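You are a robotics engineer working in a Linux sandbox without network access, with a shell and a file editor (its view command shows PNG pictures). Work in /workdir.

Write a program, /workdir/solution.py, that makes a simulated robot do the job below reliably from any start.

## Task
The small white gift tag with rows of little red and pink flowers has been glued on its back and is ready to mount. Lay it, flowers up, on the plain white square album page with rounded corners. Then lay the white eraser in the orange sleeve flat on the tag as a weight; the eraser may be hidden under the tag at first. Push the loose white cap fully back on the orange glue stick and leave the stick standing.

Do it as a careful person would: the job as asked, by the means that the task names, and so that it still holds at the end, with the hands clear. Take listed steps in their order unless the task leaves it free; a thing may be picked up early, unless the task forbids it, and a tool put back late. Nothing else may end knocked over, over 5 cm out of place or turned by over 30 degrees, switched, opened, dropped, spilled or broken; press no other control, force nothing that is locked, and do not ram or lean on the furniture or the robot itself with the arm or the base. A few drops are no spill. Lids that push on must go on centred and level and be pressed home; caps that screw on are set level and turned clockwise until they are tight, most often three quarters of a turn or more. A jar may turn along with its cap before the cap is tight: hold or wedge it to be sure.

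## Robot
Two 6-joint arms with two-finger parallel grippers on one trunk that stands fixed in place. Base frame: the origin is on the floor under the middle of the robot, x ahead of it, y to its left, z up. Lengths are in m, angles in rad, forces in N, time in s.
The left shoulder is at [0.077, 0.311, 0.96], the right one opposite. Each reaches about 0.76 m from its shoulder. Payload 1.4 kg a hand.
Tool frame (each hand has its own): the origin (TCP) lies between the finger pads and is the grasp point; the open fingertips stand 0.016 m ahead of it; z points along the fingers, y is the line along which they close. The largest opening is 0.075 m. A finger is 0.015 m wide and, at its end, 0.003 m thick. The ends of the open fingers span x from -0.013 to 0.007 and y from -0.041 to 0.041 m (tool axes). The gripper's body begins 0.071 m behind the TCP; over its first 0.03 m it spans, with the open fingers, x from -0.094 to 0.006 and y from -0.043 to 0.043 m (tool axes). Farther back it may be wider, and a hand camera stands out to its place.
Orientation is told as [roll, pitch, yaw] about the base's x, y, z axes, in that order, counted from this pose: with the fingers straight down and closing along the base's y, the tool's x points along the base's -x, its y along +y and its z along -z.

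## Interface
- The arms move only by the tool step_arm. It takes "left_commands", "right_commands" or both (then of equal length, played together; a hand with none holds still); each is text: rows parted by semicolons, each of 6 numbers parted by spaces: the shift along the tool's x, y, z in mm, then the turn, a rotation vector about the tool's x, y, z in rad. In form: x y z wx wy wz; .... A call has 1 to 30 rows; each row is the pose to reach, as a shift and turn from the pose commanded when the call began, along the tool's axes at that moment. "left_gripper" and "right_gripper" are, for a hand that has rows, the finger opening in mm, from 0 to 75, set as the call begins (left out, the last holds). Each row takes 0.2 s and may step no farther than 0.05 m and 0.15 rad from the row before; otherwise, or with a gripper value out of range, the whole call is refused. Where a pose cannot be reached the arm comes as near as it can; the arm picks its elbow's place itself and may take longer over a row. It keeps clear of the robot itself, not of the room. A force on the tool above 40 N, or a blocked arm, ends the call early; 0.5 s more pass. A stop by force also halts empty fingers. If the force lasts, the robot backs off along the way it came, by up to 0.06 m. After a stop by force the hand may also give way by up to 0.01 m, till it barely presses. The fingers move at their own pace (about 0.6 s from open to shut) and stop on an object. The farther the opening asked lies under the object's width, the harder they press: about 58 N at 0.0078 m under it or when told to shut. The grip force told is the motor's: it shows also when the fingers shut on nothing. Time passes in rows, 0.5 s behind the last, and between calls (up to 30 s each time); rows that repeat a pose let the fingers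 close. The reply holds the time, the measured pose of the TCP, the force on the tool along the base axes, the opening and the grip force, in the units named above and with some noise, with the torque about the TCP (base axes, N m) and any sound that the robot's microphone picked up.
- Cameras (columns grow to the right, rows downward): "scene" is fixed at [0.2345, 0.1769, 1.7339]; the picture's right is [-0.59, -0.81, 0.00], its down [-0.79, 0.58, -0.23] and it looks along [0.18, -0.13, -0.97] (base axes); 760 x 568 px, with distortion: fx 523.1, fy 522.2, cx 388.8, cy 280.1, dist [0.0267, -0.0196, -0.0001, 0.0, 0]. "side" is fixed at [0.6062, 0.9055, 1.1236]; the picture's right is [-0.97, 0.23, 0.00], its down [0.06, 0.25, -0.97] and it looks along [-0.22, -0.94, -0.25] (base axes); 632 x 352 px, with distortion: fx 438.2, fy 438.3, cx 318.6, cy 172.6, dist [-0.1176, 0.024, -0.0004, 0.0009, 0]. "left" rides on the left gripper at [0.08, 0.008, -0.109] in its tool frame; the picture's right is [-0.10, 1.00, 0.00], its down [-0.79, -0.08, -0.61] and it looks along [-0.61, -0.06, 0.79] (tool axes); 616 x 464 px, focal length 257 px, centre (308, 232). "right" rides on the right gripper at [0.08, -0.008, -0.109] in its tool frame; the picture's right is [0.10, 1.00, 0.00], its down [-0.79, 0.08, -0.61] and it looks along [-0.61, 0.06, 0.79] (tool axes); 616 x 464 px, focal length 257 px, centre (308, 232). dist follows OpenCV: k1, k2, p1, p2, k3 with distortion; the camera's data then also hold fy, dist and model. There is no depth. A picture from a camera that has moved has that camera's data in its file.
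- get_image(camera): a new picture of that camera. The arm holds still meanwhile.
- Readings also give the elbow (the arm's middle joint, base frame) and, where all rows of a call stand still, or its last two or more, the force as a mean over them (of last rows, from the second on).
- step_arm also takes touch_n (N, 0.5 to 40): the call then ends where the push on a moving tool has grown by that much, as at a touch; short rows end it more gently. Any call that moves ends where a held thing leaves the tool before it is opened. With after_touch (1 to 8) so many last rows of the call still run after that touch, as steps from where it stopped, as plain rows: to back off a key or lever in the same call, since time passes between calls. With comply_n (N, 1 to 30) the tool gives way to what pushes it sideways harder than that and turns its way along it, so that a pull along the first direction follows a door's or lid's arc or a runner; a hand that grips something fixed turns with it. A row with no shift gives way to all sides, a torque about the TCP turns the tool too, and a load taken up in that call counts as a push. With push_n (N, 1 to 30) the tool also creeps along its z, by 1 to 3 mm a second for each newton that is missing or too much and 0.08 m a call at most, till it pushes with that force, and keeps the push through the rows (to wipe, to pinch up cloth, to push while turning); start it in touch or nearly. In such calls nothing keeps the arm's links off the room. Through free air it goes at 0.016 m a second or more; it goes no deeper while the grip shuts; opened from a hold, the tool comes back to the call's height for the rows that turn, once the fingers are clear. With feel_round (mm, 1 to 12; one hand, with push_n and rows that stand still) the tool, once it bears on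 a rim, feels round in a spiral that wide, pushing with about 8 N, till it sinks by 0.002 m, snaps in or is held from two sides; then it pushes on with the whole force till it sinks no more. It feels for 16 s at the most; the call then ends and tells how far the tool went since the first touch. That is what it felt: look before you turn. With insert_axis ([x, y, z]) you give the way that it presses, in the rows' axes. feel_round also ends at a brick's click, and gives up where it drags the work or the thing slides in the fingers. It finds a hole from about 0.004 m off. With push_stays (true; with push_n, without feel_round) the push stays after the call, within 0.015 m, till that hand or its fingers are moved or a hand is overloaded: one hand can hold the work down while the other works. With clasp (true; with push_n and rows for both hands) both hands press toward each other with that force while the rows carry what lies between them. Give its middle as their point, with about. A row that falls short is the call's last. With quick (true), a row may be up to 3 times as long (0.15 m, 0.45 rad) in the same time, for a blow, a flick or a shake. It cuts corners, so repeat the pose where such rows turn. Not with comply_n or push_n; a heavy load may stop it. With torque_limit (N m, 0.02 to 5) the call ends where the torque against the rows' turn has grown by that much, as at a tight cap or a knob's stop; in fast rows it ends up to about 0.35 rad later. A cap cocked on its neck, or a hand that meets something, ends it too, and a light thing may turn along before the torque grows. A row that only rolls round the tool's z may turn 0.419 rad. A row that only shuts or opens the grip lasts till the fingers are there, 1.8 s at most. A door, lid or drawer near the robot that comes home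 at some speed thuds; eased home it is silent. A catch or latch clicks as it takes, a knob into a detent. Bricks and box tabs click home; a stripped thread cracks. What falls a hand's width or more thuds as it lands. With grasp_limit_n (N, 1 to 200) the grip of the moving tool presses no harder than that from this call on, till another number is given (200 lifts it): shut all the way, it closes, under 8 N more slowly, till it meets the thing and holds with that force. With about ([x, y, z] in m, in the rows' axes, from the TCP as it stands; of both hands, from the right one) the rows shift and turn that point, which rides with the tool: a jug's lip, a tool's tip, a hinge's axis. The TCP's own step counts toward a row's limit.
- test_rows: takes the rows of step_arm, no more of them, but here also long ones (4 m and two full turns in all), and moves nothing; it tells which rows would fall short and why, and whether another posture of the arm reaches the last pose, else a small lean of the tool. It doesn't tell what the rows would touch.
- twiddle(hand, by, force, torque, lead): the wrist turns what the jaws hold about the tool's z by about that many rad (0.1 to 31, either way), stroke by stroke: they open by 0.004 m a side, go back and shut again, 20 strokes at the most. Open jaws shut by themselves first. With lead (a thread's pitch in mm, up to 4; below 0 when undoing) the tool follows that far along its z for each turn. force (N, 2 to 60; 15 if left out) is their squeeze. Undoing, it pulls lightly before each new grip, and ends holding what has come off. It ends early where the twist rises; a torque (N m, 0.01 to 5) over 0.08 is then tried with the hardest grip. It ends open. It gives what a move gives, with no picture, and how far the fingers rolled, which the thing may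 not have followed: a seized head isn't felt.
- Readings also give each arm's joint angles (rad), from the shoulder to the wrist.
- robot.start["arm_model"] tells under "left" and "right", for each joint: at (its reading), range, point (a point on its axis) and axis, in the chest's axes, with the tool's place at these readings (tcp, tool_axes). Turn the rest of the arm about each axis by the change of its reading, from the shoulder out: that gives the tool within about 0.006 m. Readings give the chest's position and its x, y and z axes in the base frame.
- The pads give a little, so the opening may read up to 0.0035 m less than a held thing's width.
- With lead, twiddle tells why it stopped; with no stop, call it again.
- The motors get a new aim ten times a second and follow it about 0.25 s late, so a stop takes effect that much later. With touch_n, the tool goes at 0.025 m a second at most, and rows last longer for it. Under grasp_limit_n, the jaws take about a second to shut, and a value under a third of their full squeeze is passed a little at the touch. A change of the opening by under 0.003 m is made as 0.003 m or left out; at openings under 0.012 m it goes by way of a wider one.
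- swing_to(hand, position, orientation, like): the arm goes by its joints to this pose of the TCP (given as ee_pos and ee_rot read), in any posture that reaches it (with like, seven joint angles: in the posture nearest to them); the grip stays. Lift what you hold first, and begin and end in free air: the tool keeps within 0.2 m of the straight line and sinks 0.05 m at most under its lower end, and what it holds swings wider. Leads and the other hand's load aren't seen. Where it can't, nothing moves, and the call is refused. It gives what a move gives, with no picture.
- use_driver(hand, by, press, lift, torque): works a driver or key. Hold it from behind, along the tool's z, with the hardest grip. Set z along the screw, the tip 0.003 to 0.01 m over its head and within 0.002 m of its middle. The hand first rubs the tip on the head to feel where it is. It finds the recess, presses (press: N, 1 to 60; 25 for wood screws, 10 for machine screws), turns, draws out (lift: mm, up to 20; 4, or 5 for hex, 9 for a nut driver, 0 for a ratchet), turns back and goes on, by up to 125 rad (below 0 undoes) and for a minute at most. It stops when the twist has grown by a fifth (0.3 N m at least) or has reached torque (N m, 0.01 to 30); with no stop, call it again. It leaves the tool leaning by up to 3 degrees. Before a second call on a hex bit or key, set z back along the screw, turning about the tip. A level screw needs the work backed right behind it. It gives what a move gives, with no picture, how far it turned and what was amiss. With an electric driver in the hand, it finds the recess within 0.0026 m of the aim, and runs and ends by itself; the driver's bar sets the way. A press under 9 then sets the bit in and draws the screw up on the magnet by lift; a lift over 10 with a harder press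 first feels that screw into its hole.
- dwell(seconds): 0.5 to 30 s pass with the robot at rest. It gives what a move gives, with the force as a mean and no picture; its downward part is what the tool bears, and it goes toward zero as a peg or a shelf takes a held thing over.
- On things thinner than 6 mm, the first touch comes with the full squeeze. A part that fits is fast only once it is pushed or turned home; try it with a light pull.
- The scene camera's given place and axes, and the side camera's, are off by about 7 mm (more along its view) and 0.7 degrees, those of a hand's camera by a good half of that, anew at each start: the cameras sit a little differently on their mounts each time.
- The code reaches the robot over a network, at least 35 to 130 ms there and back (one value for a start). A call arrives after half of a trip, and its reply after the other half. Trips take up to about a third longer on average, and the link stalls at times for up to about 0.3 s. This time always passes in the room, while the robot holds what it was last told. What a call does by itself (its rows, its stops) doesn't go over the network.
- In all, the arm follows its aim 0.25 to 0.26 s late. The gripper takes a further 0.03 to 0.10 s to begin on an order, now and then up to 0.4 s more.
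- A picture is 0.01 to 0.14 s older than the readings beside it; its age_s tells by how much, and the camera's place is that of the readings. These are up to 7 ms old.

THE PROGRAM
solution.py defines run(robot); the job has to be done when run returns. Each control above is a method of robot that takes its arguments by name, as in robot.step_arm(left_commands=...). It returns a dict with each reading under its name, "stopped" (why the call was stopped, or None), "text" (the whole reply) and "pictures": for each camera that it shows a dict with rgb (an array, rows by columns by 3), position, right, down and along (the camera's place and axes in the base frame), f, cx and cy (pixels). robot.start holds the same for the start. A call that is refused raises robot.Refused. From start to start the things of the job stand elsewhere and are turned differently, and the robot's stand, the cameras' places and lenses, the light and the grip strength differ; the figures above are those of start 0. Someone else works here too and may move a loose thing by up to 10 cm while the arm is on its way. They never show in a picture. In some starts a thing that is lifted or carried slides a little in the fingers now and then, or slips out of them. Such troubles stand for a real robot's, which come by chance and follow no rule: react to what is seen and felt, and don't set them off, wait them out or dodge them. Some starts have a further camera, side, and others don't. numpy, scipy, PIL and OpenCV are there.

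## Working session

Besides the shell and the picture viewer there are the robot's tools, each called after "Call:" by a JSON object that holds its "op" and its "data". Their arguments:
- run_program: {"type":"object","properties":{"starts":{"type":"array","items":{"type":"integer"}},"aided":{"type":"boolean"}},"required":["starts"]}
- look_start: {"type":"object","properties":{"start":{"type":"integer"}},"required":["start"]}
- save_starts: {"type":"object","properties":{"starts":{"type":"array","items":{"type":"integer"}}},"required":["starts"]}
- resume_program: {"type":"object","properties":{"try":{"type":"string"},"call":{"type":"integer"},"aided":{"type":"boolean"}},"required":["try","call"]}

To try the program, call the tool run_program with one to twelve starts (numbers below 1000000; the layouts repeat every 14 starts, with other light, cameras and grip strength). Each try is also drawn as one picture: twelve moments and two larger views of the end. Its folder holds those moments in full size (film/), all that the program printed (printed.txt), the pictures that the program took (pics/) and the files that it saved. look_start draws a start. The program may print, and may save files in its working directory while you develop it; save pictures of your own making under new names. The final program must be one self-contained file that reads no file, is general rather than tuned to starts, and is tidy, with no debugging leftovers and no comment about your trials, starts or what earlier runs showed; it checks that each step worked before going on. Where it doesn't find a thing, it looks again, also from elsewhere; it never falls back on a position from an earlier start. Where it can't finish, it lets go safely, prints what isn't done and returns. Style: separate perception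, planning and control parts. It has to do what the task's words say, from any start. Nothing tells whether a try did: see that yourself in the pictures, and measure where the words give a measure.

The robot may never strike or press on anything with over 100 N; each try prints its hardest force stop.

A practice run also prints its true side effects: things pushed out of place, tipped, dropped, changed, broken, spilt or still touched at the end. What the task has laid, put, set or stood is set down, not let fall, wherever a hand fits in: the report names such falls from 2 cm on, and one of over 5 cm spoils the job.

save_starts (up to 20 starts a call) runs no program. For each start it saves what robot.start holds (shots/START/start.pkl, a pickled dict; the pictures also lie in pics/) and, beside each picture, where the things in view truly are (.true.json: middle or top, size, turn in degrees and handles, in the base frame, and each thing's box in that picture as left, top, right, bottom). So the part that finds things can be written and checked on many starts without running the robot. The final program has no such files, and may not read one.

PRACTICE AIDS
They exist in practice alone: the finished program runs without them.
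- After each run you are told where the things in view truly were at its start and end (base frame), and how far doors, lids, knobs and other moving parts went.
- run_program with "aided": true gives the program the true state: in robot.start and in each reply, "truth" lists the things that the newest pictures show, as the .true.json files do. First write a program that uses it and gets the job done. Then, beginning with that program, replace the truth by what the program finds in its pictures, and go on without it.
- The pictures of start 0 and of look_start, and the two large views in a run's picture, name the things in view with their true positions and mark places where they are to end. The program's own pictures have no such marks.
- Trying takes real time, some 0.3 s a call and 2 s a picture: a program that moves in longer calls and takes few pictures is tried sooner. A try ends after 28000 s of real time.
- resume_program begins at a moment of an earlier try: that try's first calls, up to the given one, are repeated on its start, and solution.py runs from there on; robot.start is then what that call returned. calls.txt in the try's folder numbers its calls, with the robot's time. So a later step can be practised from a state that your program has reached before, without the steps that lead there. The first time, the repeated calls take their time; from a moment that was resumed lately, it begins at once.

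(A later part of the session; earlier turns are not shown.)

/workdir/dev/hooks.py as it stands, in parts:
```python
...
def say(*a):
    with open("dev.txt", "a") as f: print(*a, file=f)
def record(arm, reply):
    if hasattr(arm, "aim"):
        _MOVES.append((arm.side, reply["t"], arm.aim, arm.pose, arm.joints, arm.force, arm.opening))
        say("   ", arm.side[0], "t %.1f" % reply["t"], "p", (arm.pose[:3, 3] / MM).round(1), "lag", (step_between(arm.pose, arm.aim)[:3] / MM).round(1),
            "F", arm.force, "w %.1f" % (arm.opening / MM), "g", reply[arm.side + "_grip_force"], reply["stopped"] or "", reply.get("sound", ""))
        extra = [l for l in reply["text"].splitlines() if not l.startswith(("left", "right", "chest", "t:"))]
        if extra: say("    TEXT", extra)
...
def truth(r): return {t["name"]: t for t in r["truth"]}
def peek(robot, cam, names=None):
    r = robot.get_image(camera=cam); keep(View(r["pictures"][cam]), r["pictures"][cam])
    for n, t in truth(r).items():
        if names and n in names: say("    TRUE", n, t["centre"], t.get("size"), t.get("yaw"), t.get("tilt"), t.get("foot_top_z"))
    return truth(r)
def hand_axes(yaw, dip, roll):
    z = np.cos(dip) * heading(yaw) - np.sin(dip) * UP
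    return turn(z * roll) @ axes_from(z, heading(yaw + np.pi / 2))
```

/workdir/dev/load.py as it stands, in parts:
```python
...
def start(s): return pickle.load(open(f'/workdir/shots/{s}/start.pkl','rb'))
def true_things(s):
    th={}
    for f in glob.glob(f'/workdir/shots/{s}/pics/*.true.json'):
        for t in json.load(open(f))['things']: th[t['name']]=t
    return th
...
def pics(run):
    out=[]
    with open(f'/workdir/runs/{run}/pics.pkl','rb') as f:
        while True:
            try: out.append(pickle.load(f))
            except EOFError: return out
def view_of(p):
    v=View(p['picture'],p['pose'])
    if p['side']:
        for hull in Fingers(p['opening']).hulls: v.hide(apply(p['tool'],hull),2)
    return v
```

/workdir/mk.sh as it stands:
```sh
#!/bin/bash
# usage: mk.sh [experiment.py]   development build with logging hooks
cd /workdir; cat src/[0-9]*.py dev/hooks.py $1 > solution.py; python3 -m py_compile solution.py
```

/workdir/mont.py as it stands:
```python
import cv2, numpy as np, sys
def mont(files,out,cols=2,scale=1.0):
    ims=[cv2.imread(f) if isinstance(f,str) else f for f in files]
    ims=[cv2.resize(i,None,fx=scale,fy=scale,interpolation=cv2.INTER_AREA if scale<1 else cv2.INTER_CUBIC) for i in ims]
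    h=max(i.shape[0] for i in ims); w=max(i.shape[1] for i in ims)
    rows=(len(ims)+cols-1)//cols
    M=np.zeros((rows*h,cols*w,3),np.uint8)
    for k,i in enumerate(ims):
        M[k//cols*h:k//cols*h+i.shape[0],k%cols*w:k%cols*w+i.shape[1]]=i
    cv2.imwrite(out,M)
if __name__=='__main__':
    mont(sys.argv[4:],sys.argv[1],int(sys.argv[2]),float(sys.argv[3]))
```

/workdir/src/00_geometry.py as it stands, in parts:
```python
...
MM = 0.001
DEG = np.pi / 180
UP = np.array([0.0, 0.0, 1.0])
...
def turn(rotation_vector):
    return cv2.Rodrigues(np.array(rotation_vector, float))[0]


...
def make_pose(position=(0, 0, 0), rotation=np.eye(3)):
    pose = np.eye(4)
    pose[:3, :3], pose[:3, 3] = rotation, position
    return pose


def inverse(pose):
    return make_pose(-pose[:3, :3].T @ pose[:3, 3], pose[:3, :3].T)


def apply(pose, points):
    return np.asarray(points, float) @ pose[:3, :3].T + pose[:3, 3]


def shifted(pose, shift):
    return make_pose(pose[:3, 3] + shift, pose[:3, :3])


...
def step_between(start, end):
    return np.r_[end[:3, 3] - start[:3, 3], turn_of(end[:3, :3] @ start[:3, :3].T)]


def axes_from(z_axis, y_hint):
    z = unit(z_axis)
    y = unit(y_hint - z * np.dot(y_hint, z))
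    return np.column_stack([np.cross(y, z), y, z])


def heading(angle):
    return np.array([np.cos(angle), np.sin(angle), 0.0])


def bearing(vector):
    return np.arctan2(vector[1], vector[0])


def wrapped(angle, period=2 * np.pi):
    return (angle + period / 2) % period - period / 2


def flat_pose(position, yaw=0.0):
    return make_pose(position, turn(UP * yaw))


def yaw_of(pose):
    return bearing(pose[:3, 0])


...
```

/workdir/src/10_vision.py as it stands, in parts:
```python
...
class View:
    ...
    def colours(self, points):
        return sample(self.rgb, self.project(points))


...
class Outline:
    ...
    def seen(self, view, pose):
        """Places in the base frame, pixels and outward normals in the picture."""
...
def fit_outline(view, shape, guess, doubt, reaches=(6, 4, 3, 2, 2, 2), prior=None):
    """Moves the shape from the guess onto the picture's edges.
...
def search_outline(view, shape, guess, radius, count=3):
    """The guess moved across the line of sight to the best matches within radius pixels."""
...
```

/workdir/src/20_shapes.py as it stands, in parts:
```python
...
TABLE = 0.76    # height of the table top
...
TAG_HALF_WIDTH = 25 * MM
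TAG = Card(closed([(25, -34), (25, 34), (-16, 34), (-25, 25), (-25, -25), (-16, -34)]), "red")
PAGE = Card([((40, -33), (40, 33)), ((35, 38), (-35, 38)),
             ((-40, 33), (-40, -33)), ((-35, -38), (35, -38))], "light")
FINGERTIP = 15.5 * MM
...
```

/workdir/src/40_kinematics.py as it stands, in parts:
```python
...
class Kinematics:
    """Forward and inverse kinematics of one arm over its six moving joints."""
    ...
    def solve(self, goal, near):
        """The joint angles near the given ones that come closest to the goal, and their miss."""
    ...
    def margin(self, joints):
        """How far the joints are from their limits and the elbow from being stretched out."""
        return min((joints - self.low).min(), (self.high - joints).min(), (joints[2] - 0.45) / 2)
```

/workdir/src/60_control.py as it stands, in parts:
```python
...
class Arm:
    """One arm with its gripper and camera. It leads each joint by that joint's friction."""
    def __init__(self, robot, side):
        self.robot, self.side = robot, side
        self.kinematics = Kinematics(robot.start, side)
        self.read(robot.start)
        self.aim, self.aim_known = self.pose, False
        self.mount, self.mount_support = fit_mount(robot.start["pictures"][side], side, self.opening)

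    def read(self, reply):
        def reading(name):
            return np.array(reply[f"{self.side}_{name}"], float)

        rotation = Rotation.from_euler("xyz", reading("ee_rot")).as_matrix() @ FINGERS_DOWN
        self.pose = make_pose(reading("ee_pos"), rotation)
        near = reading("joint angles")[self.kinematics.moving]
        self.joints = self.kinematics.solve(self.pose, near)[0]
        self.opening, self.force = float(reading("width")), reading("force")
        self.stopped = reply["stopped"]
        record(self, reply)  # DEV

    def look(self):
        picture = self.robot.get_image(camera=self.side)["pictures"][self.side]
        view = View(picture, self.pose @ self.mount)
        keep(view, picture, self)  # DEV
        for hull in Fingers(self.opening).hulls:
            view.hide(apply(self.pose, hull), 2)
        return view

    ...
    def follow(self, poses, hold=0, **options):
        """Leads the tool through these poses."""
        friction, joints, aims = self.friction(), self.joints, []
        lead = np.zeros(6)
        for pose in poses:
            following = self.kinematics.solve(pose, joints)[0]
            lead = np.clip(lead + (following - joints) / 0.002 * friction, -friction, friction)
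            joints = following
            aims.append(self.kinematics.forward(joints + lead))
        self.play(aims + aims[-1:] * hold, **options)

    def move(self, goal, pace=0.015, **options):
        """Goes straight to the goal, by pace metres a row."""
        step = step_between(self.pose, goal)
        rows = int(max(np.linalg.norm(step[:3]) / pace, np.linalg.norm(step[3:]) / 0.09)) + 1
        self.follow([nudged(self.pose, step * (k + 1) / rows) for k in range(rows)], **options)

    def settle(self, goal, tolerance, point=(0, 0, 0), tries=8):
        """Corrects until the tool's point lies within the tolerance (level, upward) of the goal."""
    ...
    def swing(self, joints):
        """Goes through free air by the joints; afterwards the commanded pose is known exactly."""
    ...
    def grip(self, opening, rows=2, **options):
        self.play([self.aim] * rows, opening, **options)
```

```bash
cd /workdir && python3 - <<'E'
import sys; sys.path.insert(0,'dev')
from load import *
for n,v in true_things(2).items(): print(n,v)
s=start(0)
print(s['arm_model']['left']['range'])
E
cat runs/011_start3/printed.txt | head; cat dev/t3.py; cat dev/t2.py
```

```text
floral tag {'name': 'floral tag', 'centre': [0.499, 0.26, 0.772], 'size': [0.068, 0.05, 0.0], 'yaw': -90.0, 'tilt': 0, 'foot_top_z': [0.772, 0.772], 'box': [186, 251, 201, 263]}
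album page {'name': 'album page', 'centre': [0.594, 0.105, 0.76], 'size': [0.08, 0.076, 0.0], 'yaw': 44.0, 'tilt': 0, 'foot_top_z': [0.76, 0.76], 'box': [126, 276, 164, 302]}
eraser {'name': 'eraser', 'centre': [0.5, 0.26, 0.766], 'size': [0.062, 0.022, 0.012], 'yaw': -90.0, 'tilt': 0, 'foot_top_z': [0.76, 0.772]}
glue stick {'name': 'glue stick', 'centre': [0.596, -0.162, 0.803], 'size': [0.026, 0.026, 0.067], 'yaw': -56.0, 'tilt': 0, 'foot_top_z': [0.769, 0.836], 'box': [0, 300, 34, 337]}
glue stick cap {'name': 'glue stick cap', 'centre': [0.44, -0.15, 0.777], 'size': [0.026, 0.026, 0.034], 'yaw': -90.0, 'tilt': 0, 'foot_top_z': [0.76, 0.793]}
glue core {'name': 'glue core', 'centre': [0.596, -0.162, 0.823], 'moves': 'slides', 'axis': [0.0, 0.0, 1.0], 'now': -0.0, 'shut_open': [0.0, 0.012]}
glue stick knob {'name': 'glue stick knob', 'centre': [0.596, -0.162, 0.764], 'handles': [[0.596, -0.162, 0.764]], 'moves': 'turns', 'axis': [0.0, 0.0, 1.0], 'pivot': [0.596, -0.162, 0.76], 'now': -0.0, 'shut_open': [0.0, 720.0], 'box': [20, 297, 38, 306]}
[[-2.58309, 3.01942], [-1.53589, 2.05949], [0.0, 0.0], [0.03491, 3.05433], [-1.53589, 1.53589], [0.03491, 3.10669], [-2.05949, 2.05949]]
from load import *
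ims=[]
for s in (3,5):
    T=true_things(s); P=pics(f'011_start{s}')
    for k,p in enumerate(P):
        v=view_of(p)
        name,shape,yaw=('floral tag',TAG,0) if k<11 else ('album page',PAGE,T['album page']['yaw']*DEG)
        true=flat_pose(T[name]['centre'],yaw)
        doubt=np.r_[[.015]*3,[4*DEG]*3]
        f=max((fit_outline(v,shape,g,doubt) for g in search_outline(v,shape,true,50)),key=lambda f:f.support)
        tool=true@inverse(f.pose)@p['tool']
        e=step_between(p['tool'],tool)
        print(s,k,'sup %.2f vis %.2f rms %.2f'%(f.support,f.visible,np.median(abs(f.misses))),'dp',e[:3]*1000,'dr',e[3:]/DEG,'tool',p['tool'][:3,:3].T@e[3:]/DEG,'sp',f.spread[2]*1000//.01/100,(f.spread[3:5]/DEG))
        if s==3 and k in(0,1,4,5,6,12,13,15): ims.append(draw(v,[(shape,f.pose)],3))
mont(ims,'v/a.png',4)
from load import *
import time
V,M=pickle.load(open('dev/fing.pkl','rb'))
D=[];S=[];t=time.time()
for s in range(40):
    d=start(s)
    for h in('left','right'):
        m,sup=fit_mount(d['pictures'][h],h,d[h+'_width'])
        ref=nudged(make_pose([0.08,0.008*(1 if h=='left' else -1),-0.1093],nominal_mount(h)[:3,:3]),M[s,h])
        D.append(step_between(np.eye(4),m@inverse(ref))*1000);S.append(sup)
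D=np.array(D);print(D.mean(0),D.std(0),np.abs(D).max(0),np.sort(S)[:10],time.time()-t)
for s in (1,2,3):
  L=pickle.load(open(f'runs/005_start{s}/log.pkl','rb'))
  txt=[l for l in open(f'runs/005_start{s}/printed.txt') if l.startswith('rel')]
  for (n,c,r),l in zip(L,txt):
    p=eval(l[l.index(' p ')+3:l.index(' rot')]); ro=eval(l[l.index(' rot')+5:l.index(' F ')])
    T=make_pose(p,Rotation.from_euler('xyz',ro).as_matrix()@FINGERS_DOWN)
    print(c,step_between(nominal_mount(c),inverse(T)@camera_pose(r['pictures'][c]))*1000,end=';')
  print()
```

```bash
cd /workdir && cat > dev/t4.py <<'E'
from load import *
ims=[]
for s in (3,5):
    T=true_things(s); P=pics(f'011_start{s}')
    for k in (1,12):
        p=P[k]; v=view_of(p)
        name,shape,yaw=('floral tag',TAG,0) if k<11 else ('album page',PAGE,T['album page']['yaw']*DEG)
        true=flat_pose(T[name]['centre'],yaw)
        f=max((fit_outline(v,shape,g,np.r_[[.015]*3,[4*DEG]*3]) for g in search_outline(v,shape,true,50)),key=lambda f:f.support)
        g=np.arange(-45,45,.2)*MM
        X,Y=np.meshgrid(-g,-g,indexing='ij')
        im=v.colours(apply(f.pose,np.stack([X,Y,0*X],-1))).astype('uint8')[...,::-1].copy()
        for c in shape.corners: cv2.circle(im,(int(round((45-c[1]/MM)*5)),int(round((45-c[0]/MM)*5))),2,(0,255,0),-1)
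        ims.append(im)
        if k==1:
            o=f.outline
            for lo,hi in((0,1),):
                print(np.c_[o.points[:,:2]/MM,f.misses][np.abs(np.abs(o.tangents[:,0])-.707)<.1])
mont(ims,'v/a.png',2)
E
python3 dev/t4.py
```

```text
[[-17.8   32.2   -1.44]
 [-19.6   30.4   -1.05]
 [-21.4   28.6   -0.57]
 [-23.2   26.8   -0.23]
 [-23.2  -26.8   -0.62]
 [-21.4  -28.6   -1.07]
 [-19.6  -30.4   -1.54]
 [-17.8  -32.2   -1.94]]
[[-17.8   32.2   -1.43]
 [-19.6   30.4   -1.07]
 [-21.4   28.6   -0.77]
 [-23.2   26.8   -0.16]
 [-23.2  -26.8   -0.5 ]
 [-21.4  -28.6   -1.11]
 [-19.6  -30.4   -1.55]
 [-17.8  -32.2   -2.  ]]
```

View /workdir/v/a.png

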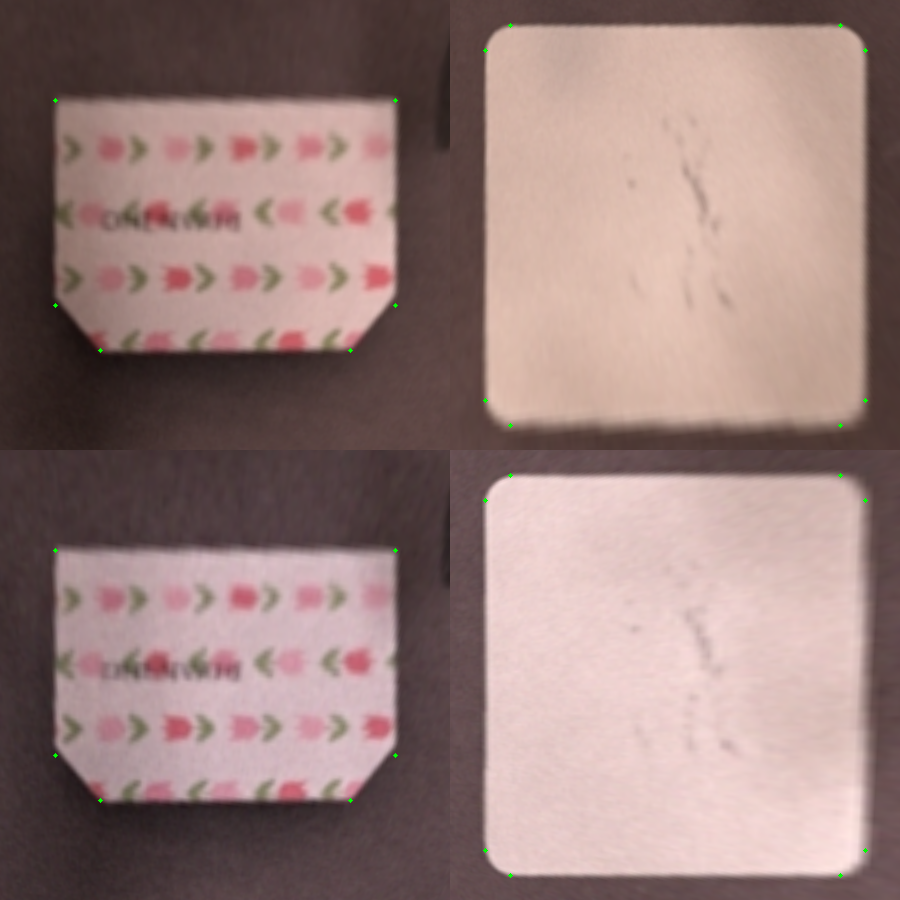

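```bash
cd /workdir && sed -i 's/(-16, 34), (-25, 25), (-25, -25), (-16, -34)/(-14, 34), (-25, 25), (-25, -25), (-14, -34)/' src/20_shapes.py && python3 - <<'E'
import re
s=open('src/60_control.py').read()
s=s.replace('''        self.kinematics = Kinematics(robot.start, side)
        self.read(robot.start)
        self.aim, self.aim_known = self.pose, False
''','''        self.kinematics = Kinematics(robot.start, side)
        self.lean, self.rise = np.eye(3), 0.0
        self.read(robot.start)
        self.aim, self.aim_known = self.reading, False
''')
s=s.replace('''        self.pose = make_pose(reading("ee_pos"), rotation)
        near = reading("joint angles")[self.kinematics.moving]
        self.joints = self.kinematics.solve(self.pose, near)[0]
''','''        self.reading = make_pose(reading("ee_pos"), rotation)
        near = reading("joint angles")[self.kinematics.moving]
        self.joints = self.kinematics.solve(self.reading, near)[0]
''')
s=s.replace('''    def look(self):''','''    @property
    def pose(self):
        """The tool's pose: its reading, corrected by what the camera has shown."""
        return make_pose(self.reading[:3, 3] + self.rise * UP, self.lean @ self.reading[:3, :3])

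    def as_read(self, pose):
        return make_pose(pose[:3, 3] - self.rise * UP, self.lean.T @ pose[:3, :3])

    def level_by(self, seen, height):
        """Corrects the readings by a thing known to stand upright at this height; gives its pose."""
        relative = inverse(self.pose) @ seen
        self.lean = turn(np.cross(seen[:3, 2], UP)) @ self.lean
        self.rise += height - (self.pose @ relative)[2, 3]
        return self.pose @ relative

    def joints_for(self, pose, near=None):
        return self.kinematics.solve(self.as_read(pose), self.joints if near is None else near)

    def look(self):''')
s=s.replace("self.aim, self.aim_known = self.pose, False","self.aim, self.aim_known = self.reading, False")
s=s.replace("following = self.kinematics.solve(pose, joints)[0]","following = self.joints_for(pose, joints)[0]")
open('src/60_control.py','w').write(s)
s=open('dev/hooks.py').read()
s=s.replace("step_between(arm.pose, arm.aim)","step_between(arm.reading, arm.aim)")
open('dev/hooks.py','w').write(s)
E
cat > dev/e8.py <<'E'
def find(A,shape,guess,radius=50,doubt=np.r_[[.015]*3,[4*DEG]*3]):
    v=A.look()
    f=max((fit_outline(v,shape,g,doubt) for g in search_outline(v,shape,guess,radius)),key=lambda f:f.support)
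    say('  fit sup %.2f vis %.2f'%(f.support,f.visible),'d',step_between(guess,f.pose)[:3]/MM,step_between(guess,f.pose)[3:]/DEG)
    return f
def tip_pose(tip,R,opening):
    "tool pose with the lower finger's inner tip edge at tip"
    return make_pose(tip-R@[0,-opening/2,FINGERTIP],R)
def run(robot):
    T=truth(robot.start); tag=flat_pose(T['floral tag']['centre']); page=flat_pose(T['album page']['centre'],T['album page']['yaw']*DEG)
    L=Arm(robot,'left'); N=['floral tag','eraser','album page']
    W=14*MM; DIP=31*DEG
    def go(A,P):
        q,e=A.joints_for(P); say('swing miss',e,'margin',A.kinematics.margin(q)); A.swing(q); A.grip(None,1)
    L.grip(W,1)
    go(L,make_pose(tag[:3,3]+[-.05,0,.08],hand_axes(0,45*DEG,90*DEG)))
    tag=L.level_by(find(L,TAG,tag).pose,.7722)
    def at(x,z,w=W): return tip_pose(apply(tag,[x*MM,0,0])*[1,1,0]+(TABLE+z*MM)*UP,hand_axes(yaw_of(tag),DIP,90*DEG),w)
    say('R',at(0,0)[:3,:3])
    L.move(at(-40,25),hold=1); tag=L.level_by(find(L,TAG,tag,20).pose,.7722)
    L.settle(at(-34,4),(1.5*MM,1*MM)); tag=L.level_by(find(L,TAG,tag,20).pose,.7722)
    L.settle(at(-34,4),(1.5*MM,1*MM)); say('miss',step_between(L.pose,at(-34,4))*1000)
    L.move(at(-15,4),pace=.004); say('miss',step_between(L.pose,at(-15,4))*1000)
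    find(L,TAG,tag,10); peek(robot,'scene',N)
    L.move(at(-15,10),pace=.003); say('miss',step_between(L.pose,at(-15,10))*1000)
    find(L,TAG,tag,10); peek(robot,'scene',N)
    g=shifted(L.pose,8*MM*UP)
    L.move(g,pace=.003,opening=0,hold=2,grasp_limit_n=10)
    L.look(); peek(robot,'scene',N)
    L.move(shifted(L.pose,30*MM*UP),pace=.006,hold=1)
    held=L.pose@make_pose([0,0,FINGERTIP+12*MM],np.array([[0,0,1.],[1,0,0],[0,1,0]]).T)
    f=find(L,TAG,held,30,np.r_[[.005]*3,[8*DEG]*3]); say('in hand',inverse(L.pose)@f.pose*[1,1,1,1000]); peek(robot,'scene',N)
E
./mk.sh dev/e8.py
```

```text
(no output)
```

Call:
{"op": "run_program", "data": {"starts": [3], "aided": true}}

```text
start 3: the program ran to its end; ended at 13 s after 20 calls; force stops 0; side effects: tag floral is still touched; picture: runs/012_start3/film.png
truly, at the start (base frame, m): floral tag middle [0.499, 0.26, 0.772], turned -90.0 degrees; album page middle [0.531, 0.076, 0.76], turned 136.0 degrees; eraser middle [0.5, 0.26, 0.766], turned -90.0 degrees; glue stick middle [0.544, -0.124, 0.803], turned -104.0 degrees; glue stick cap middle [0.44, -0.15, 0.777], turned -90.0 degrees; glue core middle [0.544, -0.124, 0.823], slid to -0.0 (shut 0.0, open 0.012); glue stick knob middle [0.544, -0.124, 0.764], turned to -0.0 degrees (shut 0.0, open 720.0)
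truly, at the end (base frame, m): floral tag middle [0.502, 0.26, 0.803], turned -90.0 degrees; album page middle [0.531, 0.076, 0.76], turned 136.0 degrees; eraser middle [0.5, 0.26, 0.766], turned -90.0 degrees; glue stick middle [0.544, -0.124, 0.803], turned -104.0 degrees; glue stick cap middle [0.44, -0.15, 0.777], turned -90.0 degrees; plain gift tag middle [0.683, 0.465, 0.76], turned 121.0 degrees; glue core middle [0.544, -0.124, 0.823], slid to -0.0 (shut 0.0, open 0.012); sewing clip middle [0.767, 0.152, 0.765], turned 4.0 degrees; clip jaw middle [0.769, 0.152, 0.768], turned to 2.0 degrees (shut 0.0, open 32.0); tag end middle [0.706, 0.479, 0.76], turned to 0.0 degrees (shut 0.0, open 80.0); glue stick knob middle [0.544, -0.124, 0.764], turned to -0.0 degrees (shut 0.0, open 720.0); tin lid middle [0.801, 0.342, 0.774], turned to -0.0 degrees (shut 0.0, open 115.0); eyelet tin middle [0.801, 0.342, 0.767], turned -127.0 degrees; glue bottle middle [0.801, 0.114, 0.782], turned 146.0 degrees; booklet middle [0.814, 0.143, 0.763], turned -78.0 degrees; booklet cover middle [0.814, 0.142, 0.764], turned to -0.0 degrees (shut 0.0, open 178.0)
truly, parts that move: glue core slides from 0 (shut) to 12 (open) mm: -0 at the start, -0 to -0 on the way, -0 at the end; glue stick knob turns from 0 (shut) to 720 (open) degrees: -0 at the start, -0 to -0 on the way, -0 at the end; clip jaw turns from 0 (shut) to 32 (open) degrees: 2 at the start, 2 to 2 on the way, 2 at the end; tag end turns from 0 (shut) to 80 (open) degrees: 0 at the start, 0 to 0 on the way, 0 at the end; tin lid turns from 0 (shut) to 115 (open) degrees: -0 at the start, -0 to -0 on the way, -0 at the end; booklet cover turns from 0 (shut) to 178 (open) degrees: -0 at the start, -0 to -0 on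 the way, -0 at the end; tag end turns from 0 (shut) to 80 (open) degrees: 0 at the start, 0 to 0 on the way, 0 at the end; tag end turns from 0 (shut) to 80 (open) degrees: -0 at the start, -0 to -0 on the way, -0 at the end
```

```bash
cd /workdir && cat runs/012_start3/dev.txt; cat > dev/show.py <<'E'
from load import *
run=sys.argv[1]; P=pics(run); ks=[int(a) for a in sys.argv[3:]] or [k for k,p in enumerate(P) if p['side']]
sc=float(sys.argv[2]); ims=[]
for k in ks:
    im=P[k]['picture']['rgb'][...,::-1].copy()
    if P[k]['side']: im=im[70:400,110:510].copy()
    cv2.putText(im,str(k),(5,20),0,.7,(0,255,0),2); ims.append(im)
mont(ims,'v/a.png',max(1,min(len(ims),int(1300/(400*sc)))),sc)
E
python3 dev/show.py 012_start3 1
```

```text
    l t 1.0 p [265.6 456.4 989. ] lag [-0.1  0.   0. ] F [0.7 0.6 0.1] w 14.4 g 0.1  
swing miss 4.872297559774613e-08 margin 0.5606160371782796
    l t 2.4 p [452.3 259.2 856.8] lag [-3.3  0.8 -4.8] F [-2.   1.1  2.7] w 14.4 g 0.0  
    l t 3.1 p [451.6 259.1 855.8] lag [-2.6  0.9 -3.8] F [-1.   0.3  1.5] w 14.4 g 0.1  
    PIC 0 left
  fit sup 1.00 vis 0.97 d [-0.65 -4.35  5.61] [-1.11 -1.39 -0.71]
R [[ 0.01  0.51  0.86]
 [ 1.   -0.01 -0.01]
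 [ 0.    0.86 -0.52]]
    l t 4.8 p [444.6 257.6 797.8] lag [-1.7  1.3 -2.6] F [0.4 0.5 3.2] w 14.4 g 0.0  
    PIC 1 left
  fit sup 1.00 vis 0.82 d [-0.92 -0.63 -0.16] [ 0.24 -0.05  0.06]
    l t 5.9 p [452.5 257.9 778.5] lag [ 1.3  0.5 -0.9] F [-1.7  0.6  6.2] w 14.4 g 0.0  
    PIC 2 left
  fit sup 1.00 vis 0.86 d [0.45 2.18 0.03] [0.06 0.08 0.29]
miss [-0.23  1.   -0.38 -2.28  0.56 -1.11]
    l t 7.6 p [471.6 258.3 778.6] lag [ 0.6  0.5 -3.7] F [-1.7 -0.2  1.9] w 14.4 g 0.1  
miss [-0.33  0.49 -0.58 -0.19 -0.51  2.84]
    PIC 3 left
  fit sup 1.00 vis 0.76 d [0.69 0.52 0.25] [-0.09 -0.03  0.05]
    PIC 4 scene
    TRUE floral tag [0.499, 0.26, 0.772] [0.068, 0.05, 0.0] -90.0 0 [0.772, 0.772]
    TRUE album page [0.531, 0.076, 0.76] [0.08, 0.076, 0.0] 136.0 0 [0.76, 0.76]
    TRUE eraser [0.5, 0.26, 0.766] [0.062, 0.022, 0.012] -90.0 0 [0.76, 0.772]
    l t 8.8 p [469.3 259.7 782.6] lag [-0.1  0.7  2.6] F [ 0.9 -0.7 -4.1] w 14.4 g 0.2  
miss [ 1.97 -0.91  1.42 -2.29 -1.44 -1.11]
    PIC 5 left
  fit sup 1.00 vis 0.71 d [0.78 0.39 0.53] [ 0.07  0.01 -0.04]
    PIC 6 scene
    TRUE floral tag [0.499, 0.26, 0.772] [0.068, 0.05, 0.0] -90.0 0 [0.772, 0.772]
    TRUE album page [0.531, 0.076, 0.76] [0.08, 0.076, 0.0] 136.0 0 [0.76, 0.76]
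    TRUE eraser [0.5, 0.26, 0.766] [0.062, 0.022, 0.012] -90.0 0 [0.76, 0.772]
    l t 10.5 p [469.5 260.  793.6] lag [-2.1  0.3 -2.1] F [ 0.7  0.2 -3.2] w 0.0 g 12.8  
    PIC 7 left
    PIC 8 scene
    TRUE floral tag [0.503, 0.259, 0.776] [0.068, 0.05, 0.0] -91.0 28 [0.764, 0.788]
    TRUE album page [0.531, 0.076, 0.76] [0.08, 0.076, 0.0] 136.0 0 [0.76, 0.76]
    TRUE eraser [0.5, 0.26, 0.766] [0.062, 0.022, 0.012] -90.0 0 [0.76, 0.772]
    l t 12.7 p [468.6 260.  821.6] lag [-1.3  0.7  2.6] F [ 2.   0.4 -3. ] w 0.0 g 12.9  
    PIC 9 left
  fit sup 0.84 vis 0.57 d [ 2.08  5.03 -0.35] [ 5.23 -0.81  7.22]
in hand [[   0.15    0.99   -0.02    5.04]
 [   0.01    0.01    1.      0.74]
 [   0.99   -0.15   -0.01   29.45]
 [   0.      0.      0.   1000.  ]]
    PIC 10 scene
    TRUE floral tag [0.502, 0.26, 0.803] [0.068, 0.05, 0.0] -90.0 30 [0.79, 0.816]
    TRUE album page [0.531, 0.076, 0.76] [0.08, 0.076, 0.0] 136.0 0 [0.76, 0.76]
    TRUE eraser [0.5, 0.26, 0.766] [0.062, 0.022, 0.012] -90.0 0 [0.76, 0.772]
```

View /workdir/v/a.png

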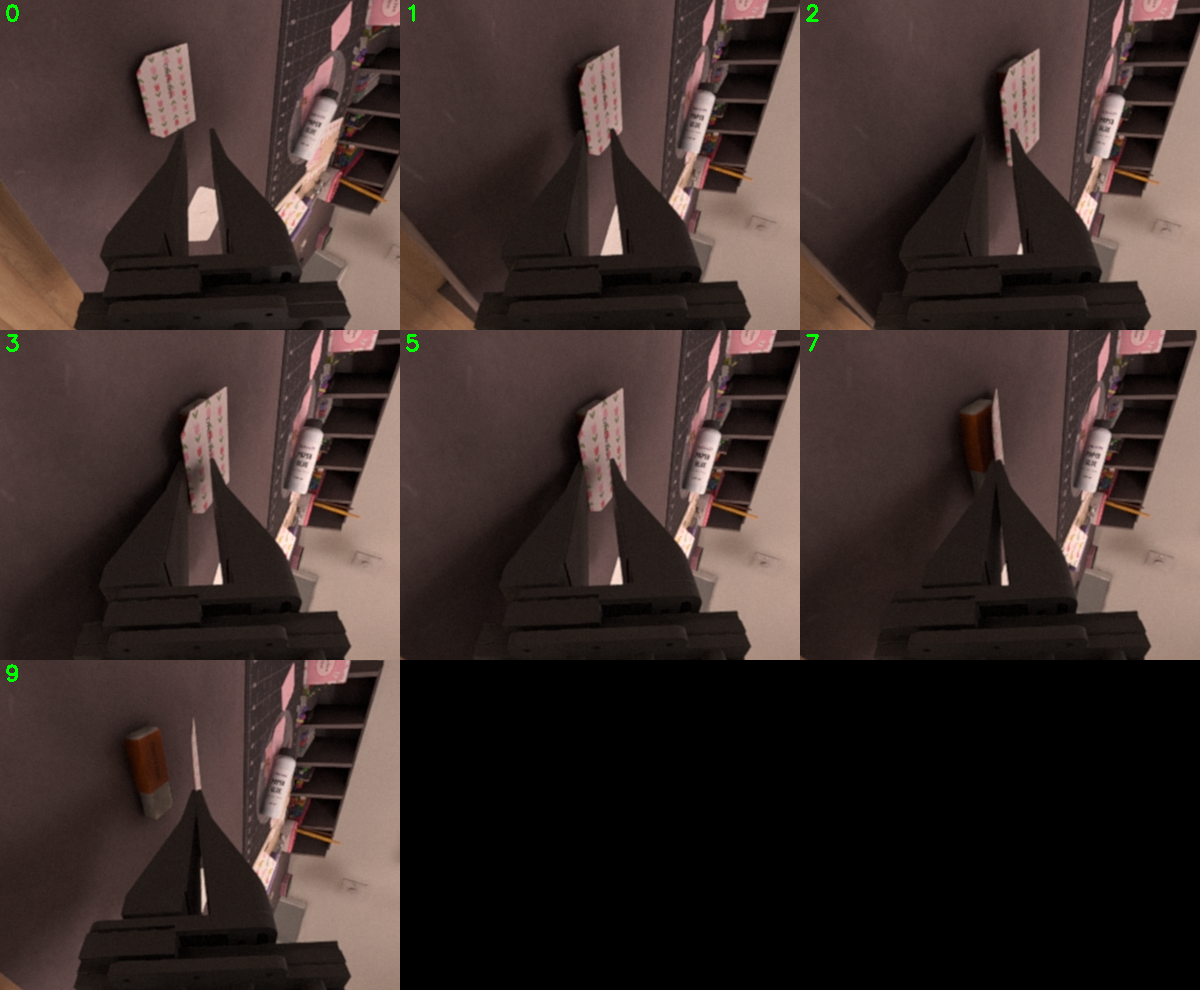

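```bash
cd /workdir && cat > dev/t5.py <<'E'
from load import *
def hand_axes(yaw, dip, roll):
    z = np.cos(dip) * heading(yaw) - np.sin(dip) * UP
    return turn(z * roll) @ axes_from(z, heading(yaw + np.pi / 2))
K=Kinematics(start(0),'left')
def ok(K,P):
    b=bearing(P[:3,3]-K.base)
    best=(-1,None)
    for q6 in (0,1.5,-1.5):
        q,e=K.solve(P,np.array([b,.8,1.6,.3,1.57,q6]))
        if e<5e-4 and K.margin(q)>best[0]: best=(K.margin(q),q)
    return best
for s in range(14):
    T=true_things(s); c=np.array(T['album page']['centre']); b=bearing(c-K.base)
    row=''
    for h in range(-120,61,15):
        R=hand_axes(h*DEG,31*DEG,90*DEG)
        m,q=ok(K,make_pose(c-.035*heading(h*DEG)+.012*UP,R))
        dm=0
        for d in range(90,30,-5):
            m2,_=ok(K,make_pose(c+.018*UP-.011*heading(h*DEG),hand_axes(h*DEG,d*DEG,0)))
            if m2>.08: dm=d;break
        row+=' %s%2d'%('T' if m>.08 else '.',dm)
    print('%2d'%s,c[:2],'b %3d'%(b/DEG),'yaw %3d'%(wrapped(T['album page']['yaw'],90)),row)
print(' '*33,' '.join('%3d'%h for h in range(-120,61,15)))
for x in (.35,.4,.45,.5,.55,.6,.65):
  for y in (.11,.26,.36):
    c=np.array([x,y,.76])
    print(x,y,[ '%.2f'%ok(K,make_pose(c-.03*heading(0)+.018*UP,hand_axes(0,d*DEG,90*DEG)))[0] for d in (28,31,35,40,45)])
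E
python3 dev/t5.py
```

```text
 0 [ 0.5 -0. ] b -34 yaw   6  . 0 .70 .75 .75 T75 T75 T75 T75 T75 T75 T75 . 0 . 0
 1 [ 0.46 -0.01] b -37 yaw  -2  .90 .85 .85 .85 T85 T85 T85 T85 T85 T85 T85 .90 .90
 2 [0.59 0.1 ] b -20 yaw  44  . 0 . 0 .35 .60 .65 T70 T70 T70 T70 T65 T65 .50 . 0
 3 [0.53 0.08] b -25 yaw -44  .90 .85 .80 .80 .80 T80 T80 T80 T80 T80 T80 .80 .85
 4 [ 0.59 -0.08] b -35 yaw  10  . 0 . 0 . 0 .40 T45 T50 T50 T50 T45 . 0 . 0 . 0 . 0
 5 [0.45 0.01] b -36 yaw -45  .90 .90 .90 .90 T90 T90 T90 T90 T90 T90 T90 .90 .90
 6 [ 0.53 -0.04] b -35 yaw  34  . 0 . 0 .55 .65 T65 T65 T65 T65 T65 T60 .40 . 0 . 0
 7 [0.45 0.03] b -35 yaw  34  .90 .90 .90 .90 T90 T90 T90 T90 T90 T90 T90 .90 .90
 8 [0.57 0.1 ] b -21 yaw  28  . 0 . 0 .60 .70 .70 T75 T75 T75 T75 T70 T70 .60 . 0
 9 [0.5  0.02] b -32 yaw -23  .85 .80 .80 .80 T80 T80 T80 T80 T80 T80 T80 .80 .90
10 [ 0.48 -0.05] b -39 yaw   0  . 0 .65 .70 .75 T75 T75 T75 T75 T70 T70 .60 . 0 . 0
11 [0.52 0.03] b -29 yaw   5  . 0 .70 .75 .75 T75 T75 T75 T75 T75 T75 T75 .70 . 0
12 [ 0.67 -0.01] b -26 yaw  30  . 0 . 0 . 0 . 0 . 0 T35 T40 T40 T35 . 0 . 0 . 0 . 0
13 [0.56 0.06] b -25 yaw  21  . 0 . 0 .65 .70 .70 T70 T75 T75 T70 T70 T65 .55 . 0
                                  -120 -105 -90 -75 -60 -45 -30 -15   0  15  30  45  60
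0.35 0.11 ['0.46', '0.47', '0.49', '0.52', '0.55']
0.35 0.26 ['-1.00', '-1.00', '-1.00', '0.01', '0.05']
0.35 0.36 ['-1.00', '-1.00', '-1.00', '-1.00', '-1.00']
0.4 0.11 ['0.54', '0.55', '0.58', '0.61', '0.65']
0.4 0.26 ['-1.00', '-1.00', '0.15', '0.18', '0.22']
0.4 0.36 ['-1.00', '-1.00', '-1.00', '0.10', '0.15']
0.45 0.11 ['0.61', '0.68', '0.70', '0.74', '0.79']
0.45 0.26 ['0.05', '0.19', '0.32', '0.36', '0.41']
0.45 0.36 ['-1.00', '0.07', '0.26', '0.30', '0.35']
0.5 0.11 ['0.66', '0.76', '0.86', '0.85', '0.82']
0.5 0.26 ['0.24', '0.36', '0.51', '0.56', '0.61']
0.5 0.36 ['0.17', '0.29', '0.45', '0.45', '0.45']
0.55 0.11 ['0.74', '0.80', '0.78', '0.76', '0.73']
0.55 0.26 ['0.41', '0.52', '0.64', '0.65', '0.66']
0.55 0.36 ['0.36', '0.46', '0.46', '0.46', '0.46']
0.6 0.11 ['0.71', '0.70', '0.68', '0.65', '0.61']
0.6 0.26 ['0.57', '0.61', '0.62', '0.63', '0.64']
0.6 0.36 ['0.47', '0.47', '0.46', '0.46', '0.46']
0.65 0.11 ['0.59', '0.58', '0.55', '0.52', '0.48']
0.65 0.26 ['0.58', '0.59', '0.60', '0.61', '0.62']
0.65 0.36 ['0.47', '0.47', '0.47', '0.46', '0.46']
```

```bash
cd /workdir && cat > dev/e9.py <<'E'
def find(A,shape,guess,radius=50,doubt=np.r_[[.015]*3,[4*DEG]*3]):
    v=A.look()
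    f=max((fit_outline(v,shape,g,doubt) for g in search_outline(v,shape,guess,radius)),key=lambda f:f.support)
    say('  fit sup %.2f vis %.2f'%(f.support,f.visible),'d',step_between(guess,f.pose)[:3]/MM,step_between(guess,f.pose)[3:]/DEG)
    return f
def tip_pose(tip,R,opening):
    return make_pose(tip-R@[0,-opening/2,FINGERTIP],R)
def run(robot):
    T=truth(robot.start); tag=flat_pose(T['floral tag']['centre']); page=flat_pose(T['album page']['centre'],T['album page']['yaw']*DEG)
    L=Arm(robot,'left'); N=['floral tag','album page']
    W=14*MM; DIP=31*DEG
    def go(A,P):
        q,e=A.joints_for(P); say('swing miss',e,'margin',A.kinematics.margin(q)); A.swing(q); A.grip(None,1)
    L.grip(W,1)
    go(L,make_pose(tag[:3,3]+[-.05,0,.08],hand_axes(0,45*DEG,90*DEG)))
    tag=L.level_by(find(L,TAG,tag).pose,.7722)
    def at(x,z,w=W): return tip_pose(apply(tag,[x*MM,0,0])*[1,1,0]+(TABLE+z*MM)*UP,hand_axes(yaw_of(tag),DIP,90*DEG),w)
    L.move(at(-40,25),hold=1); tag=L.level_by(find(L,TAG,tag,20).pose,.7722)
    L.settle(at(-34,4),(1.5*MM,1*MM)); tag=L.level_by(find(L,TAG,tag,20).pose,.7722)
    L.settle(at(-34,4),(1.5*MM,1*MM))
    L.move(at(-15,4),pace=.004)
    L.move(at(-15,10),pace=.003)
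    L.move(shifted(L.pose,8*MM*UP),pace=.003,opening=0,hold=2,grasp_limit_n=10)
    L.move(shifted(L.pose,25*MM*UP),pace=.006,hold=1)
    e0=tag
    b=bearing(page[:3,3]-L.kinematics.base); h=b+wrapped(yaw_of(page)-b,np.pi/2)
    def pl(x,z,w): return tip_pose(page[:3,3]*[1,1,0]+x*MM*heading(h)+(TABLE+z*MM)*UP,hand_axes(h,DIP,90*DEG),w*MM)
    L.move(pl(-20,55,0),hold=1)
    page=L.level_by(find(L,PAGE,page).pose,.7602); h=b+wrapped(yaw_of(page)-b,np.pi/2)
    L.move(pl(-9,30,0),hold=1)
    page=L.level_by(find(L,PAGE,page,20).pose,.7602); h=b+wrapped(yaw_of(page)-b,np.pi/2)
    L.settle(pl(-9,23,0),(1*MM,1.5*MM)); peek(robot,'scene',N)
    L.grip(8*MM,3); L.look(); peek(robot,'scene',N)
    L.move(pl(-12,12,8),pace=.003,opening=14*MM,hold=1); L.look(); peek(robot,'scene',N)
    L.move(pl(-16,5,14),pace=.003,hold=1); L.look(); peek(robot,'scene',N)
    L.move(pl(-22,5,14),pace=.003,hold=1); L.look(); peek(robot,'scene',N)
    L.move(pl(-35,5,14),pace=.003,hold=1); L.look(); peek(robot,'scene',N)
    L.move(pl(-45,40,14),pace=.01,hold=1); L.look(); peek(robot,'scene',N)
    for d,z in ((90,.1),(70,.06),(50,.06),(50,.03)):
        go(L,make_pose(e0[:3,3]+z*UP,hand_axes(0,d*DEG,0))); L.grip(.075,3); L.look()
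E
./mk.sh dev/e9.py
```

```text
(no output)
```

Call:
{"op": "run_program", "data": {"starts": [0], "aided": true}}

```text
start 0: the program ran to its end; ended at 48 s after 55 calls; force stops 0; side effects: none; picture: runs/013_start0/film.png
truly, at the start (base frame, m): floral tag middle [0.549, 0.26, 0.772], turned -90.0 degrees; album page middle [0.501, -0.004, 0.76], turned -84.0 degrees; eraser middle [0.55, 0.26, 0.766], turned -90.0 degrees; glue stick middle [0.564, -0.086, 0.803], turned 30.0 degrees; glue stick cap middle [0.49, -0.15, 0.777], turned -90.0 degrees; glue core middle [0.564, -0.086, 0.823], slid to -0.0 (shut 0.0, open 0.012); glue stick knob middle [0.564, -0.086, 0.764], turned to -0.0 degrees (shut 0.0, open 720.0)
truly, at the end (base frame, m): floral tag middle [0.504, -0.005, 0.76], turned -85.0 degrees; album page middle [0.497, -0.003, 0.761], turned -83.0 degrees; eraser middle [0.55, 0.26, 0.766], turned -90.0 degrees; glue stick middle [0.564, -0.086, 0.803], turned 30.0 degrees; plain gift tag middle [0.733, 0.465, 0.76], turned 121.0 degrees; glue stick cap middle [0.49, -0.15, 0.777], turned -90.0 degrees; sewing clip middle [0.817, 0.152, 0.765], turned 4.0 degrees; clip jaw middle [0.819, 0.152, 0.768], turned to 2.0 degrees (shut 0.0, open 32.0); tag end middle [0.756, 0.479, 0.76], turned to 0.0 degrees (shut 0.0, open 80.0); glue core middle [0.564, -0.086, 0.823], slid to -0.0 (shut 0.0, open 0.012); tin lid middle [0.851, 0.342, 0.774], turned to -0.0 degrees (shut 0.0, open 115.0); eyelet tin middle [0.851, 0.342, 0.767], turned -127.0 degrees; glue bottle middle [0.851, 0.114, 0.782], turned 146.0 degrees; booklet middle [0.864, 0.143, 0.763], turned -78.0 degrees; booklet cover middle [0.864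, 0.142, 0.764], turned to -0.0 degrees (shut 0.0, open 178.0); tag end middle [0.88, 0.191, 0.766], turned to -0.0 degrees (shut 0.0, open 80.0)
truly, parts that move: glue core slides from 0 (shut) to 12 (open) mm: -0 at the start, -0 to -0 on the way, -0 at the end; glue stick knob turns from 0 (shut) to 720 (open) degrees: -0 at the start, -0 to -0 on the way, -0 at the end; clip jaw turns from 0 (shut) to 32 (open) degrees: 2 at the start, 2 to 2 on the way, 2 at the end; tag end turns from 0 (shut) to 80 (open) degrees: 0 at the start, 0 to 0 on the way, 0 at the end; tin lid turns from 0 (shut) to 115 (open) degrees: -0 at the start, -0 to -0 on the way, -0 at the end; booklet cover turns from 0 (shut) to 178 (open) degrees: -0 at the start, -0 to -0 on the way, -0 at the end; tag end turns from 0 (shut) to 80 (open) degrees: 0 at the start, 0 to 0 on the way, 0 at the end; tag end turns from 0 (shut) to 80 (open) degrees: -0 at the start, -0 to -0 on the way, -0 at the end
```

```bash
cd /workdir && cat runs/013_start0/dev.txt | tail -n +14; python3 dev/show.py 013_start0 1 3 4 6 8 10 12 14 16 18 19 20 21
```

```text
    l t 9.5 p [518.3 260.7 778.4] lag [ 0.2  0.8 -4.1] F [-2.9  0.3  2.4] w 14.6 g 0.1  
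    l t 10.6 p [515.1 260.9 781.8] lag [0.9 1.3 4.3] F [ 0.5  0.2 -1.4] w 14.6 g 0.1  
    l t 12.2 p [517.  261.  793.5] lag [-3.6  0.4 -2.1] F [ 2.   0.2 -1.2] w 0.0 g 10.2  
    l t 14.0 p [516.4 261.7 817.3] lag [-1.3 -0.2  2.6] F [ 2.8 -0.6 -3.6] w 0.0 g 10.2  
    l t 18.7 p [468.1  -7.9 822.9] lag [-1.  -0.3 -2.9] F [-2.6  5.1  1.9] w 0.0 g 10.1  
    PIC 3 left
  fit sup 1.00 vis 1.00 d [-11.63  -8.84   1.44] [-1.86  1.35  1.6 ]
    l t 20.1 p [468.8 -13.8 797.6] lag [-1.6 -1.6 -5.7] F [-1.9  3.5  1.6] w 0.0 g 10.4  
    PIC 4 left
  fit sup 0.97 vis 0.72 d [-0.72 -0.5   0.85] [ 0.25 -0.32  0.22]
    l t 21.3 p [468.2 -15.7 790.7] lag [-0.7  0.  -3.6] F [0.1 0.2 2.5] w 0.0 g 10.2  
    l t 22.2 p [468.2 -13.6 790.4] lag [-0.3  0.2  6.2] F [ 2.8 -2.9 -2. ] w 0.0 g 10.5  
    l t 23.0 p [467.9 -15.2 791.4] lag [ 0.2 -1.5  2.9] F [ 1.4 -2.1 -1.2] w 0.0 g 9.9  
    PIC 5 scene
    TRUE floral tag [0.507, -0.006, 0.775] [0.068, 0.05, 0.0] -85.0 31 [0.762, 0.788]
    TRUE album page [0.501, -0.003, 0.76] [0.08, 0.076, 0.0] -84.0 0 [0.76, 0.76]
    l t 24.6 p [467.8 -15.2 791.4] lag [ 0.3 -1.5  2.9] F [-0.1  0.1 -0.3] w 7.9 g 0.1  
    PIC 6 left
    PIC 7 scene
    TRUE floral tag [0.507, -0.006, 0.772] [0.068, 0.05, 0.0] -84.0 28 [0.76, 0.784]
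    TRUE album page [0.501, -0.003, 0.76] [0.08, 0.076, 0.0] -84.0 0 [0.76, 0.76]
    l t 26.3 p [466.8 -13.8 780.9] lag [-2.9  1.7 -6.4] F [0.  0.2 1.8] w 14.0 g 0.1  
    PIC 8 left
    PIC 9 scene
    TRUE floral tag [0.508, -0.006, 0.766] [0.068, 0.05, 0.0] -86.0 12 [0.76, 0.771]
    TRUE album page [0.501, -0.003, 0.76] [0.08, 0.076, 0.0] -84.0 0 [0.76, 0.76]
    l t 27.9 p [464.1 -12.6 776.2] lag [-3.2  0.8 -5.4] F [-0.1  0.9  3. ] w 14.0 g 0.0  
    PIC 10 left
    PIC 11 scene
    TRUE floral tag [0.507, -0.005, 0.763] [0.068, 0.05, 0.0] -86.0 6 [0.76, 0.766]
    TRUE album page [0.501, -0.003, 0.76] [0.08, 0.076, 0.0] -84.0 0 [0.76, 0.76]
    l t 29.6 p [458.3 -14.5 776.5] lag [-1.3 -1.1  7.4] F [ 2.5 -4.2 -2.4] w 14.0 g 0.1  
    PIC 12 left
    PIC 13 scene
    TRUE floral tag [0.507, -0.005, 0.76] [0.068, 0.05, 0.0] -86.0 0 [0.76, 0.76]
    TRUE album page [0.5, -0.003, 0.761] [0.08, 0.076, 0.0] -84.0 0 [0.76, 0.761]
    l t 31.7 p [445.6 -16.3 777.3] lag [-1.4 -1.   6.6] F [ 3.3 -2.8 -1.4] w 14.0 g 0.1  
    PIC 14 left
    PIC 15 scene
    TRUE floral tag [0.504, -0.005, 0.76] [0.068, 0.05, 0.0] -85.0 0 [0.76, 0.76]
    TRUE album page [0.497, -0.003, 0.761] [0.08, 0.076, 0.0] -83.0 0 [0.76, 0.761]
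    l t 33.2 p [440.9 -16.8 794.7] lag [-6.8 -1.4 24. ] F [ 2.7 -2.9 -2.5] w 14.0 g 0.1  
    PIC 16 left
    PIC 17 scene
    TRUE floral tag [0.504, -0.005, 0.76] [0.068, 0.05, 0.0] -85.0 0 [0.76, 0.76]
    TRUE album page [0.497, -0.003, 0.761] [0.08, 0.076, 0.0] -83.0 0 [0.76, 0.761]
swing miss 0.009653938265072107 margin -0.1479151522172231
    l t 35.3 p [569.  263.3 877.5] lag [ -6.4  -2.  -10. ] F [0.3 1.2 1. ] w 14.0 g 0.1  
    l t 36.1 p [572.9 263.3 872.3] lag [-10.3  -2.   -4.8] F [-9.5  0.8 -1.5] w 14.0 g 0.1  
    l t 37.8 p [576.3 262.7 856.9] lag [-13.7  -1.4  10.6] F [-10.7   0.5  -4.2] w 74.9 g 0.0  
    PIC 18 left
swing miss 6.460676063393216e-07 margin 0.4783047519968392
    l t 39.5 p [539.9 263.4 822. ] lag [ 2.5 -1.1 10.2] F [11.2  0.2 -1.9] w 74.9 g 0.1  
    l t 40.3 p [544.  262.9 828.2] lag [-1.6 -0.6  4. ] F [ 7.7  0.5 -0.4] w 74.9 g 0.1  
    l t 41.5 p [542.5 262.9 827.2] lag [-0.1 -0.6  5. ] F [ 7.4 -0.2 -0.3] w 74.9 g 0.1  
    PIC 19 left
swing miss 1.2246618470147498e-07 margin 0.7293126739212246
    l t 42.8 p [542.4 263.2 827.6] lag [-0.  -0.9  4.6] F [ 5.6  0.2 -1.5] w 74.9 g 0.1  
    l t 43.7 p [542.3 263.1 827.4] lag [ 0.1 -0.8  4.8] F [ 4.8  1.  -0.5] w 74.9 g 0.1  
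    l t 44.9 p [542.3 263.1 827.4] lag [ 0.1 -0.8  4.8] F [ 4.8 -0.1 -1.3] w 74.9 g 0.1  
    PIC 20 left
swing miss 4.710477532677177e-08 margin 0.746029205771436
    l t 45.9 p [546.  263.4 810.1] lag [-3.6 -1.1 -7.9] F [-3.9 -0.2  3.5] w 74.9 g 0.0  
    l t 46.8 p [545.7 262.7 809.8] lag [-3.3 -0.4 -7.6] F [-0.3 -0.1  1.4] w 74.9 g 0.0  
    l t 48.0 p [545.6 262.7 809.7] lag [-3.2 -0.4 -7.5] F [-0.1 -0.8  2.4] w 74.9 g 0.0  
    PIC 21 left
```

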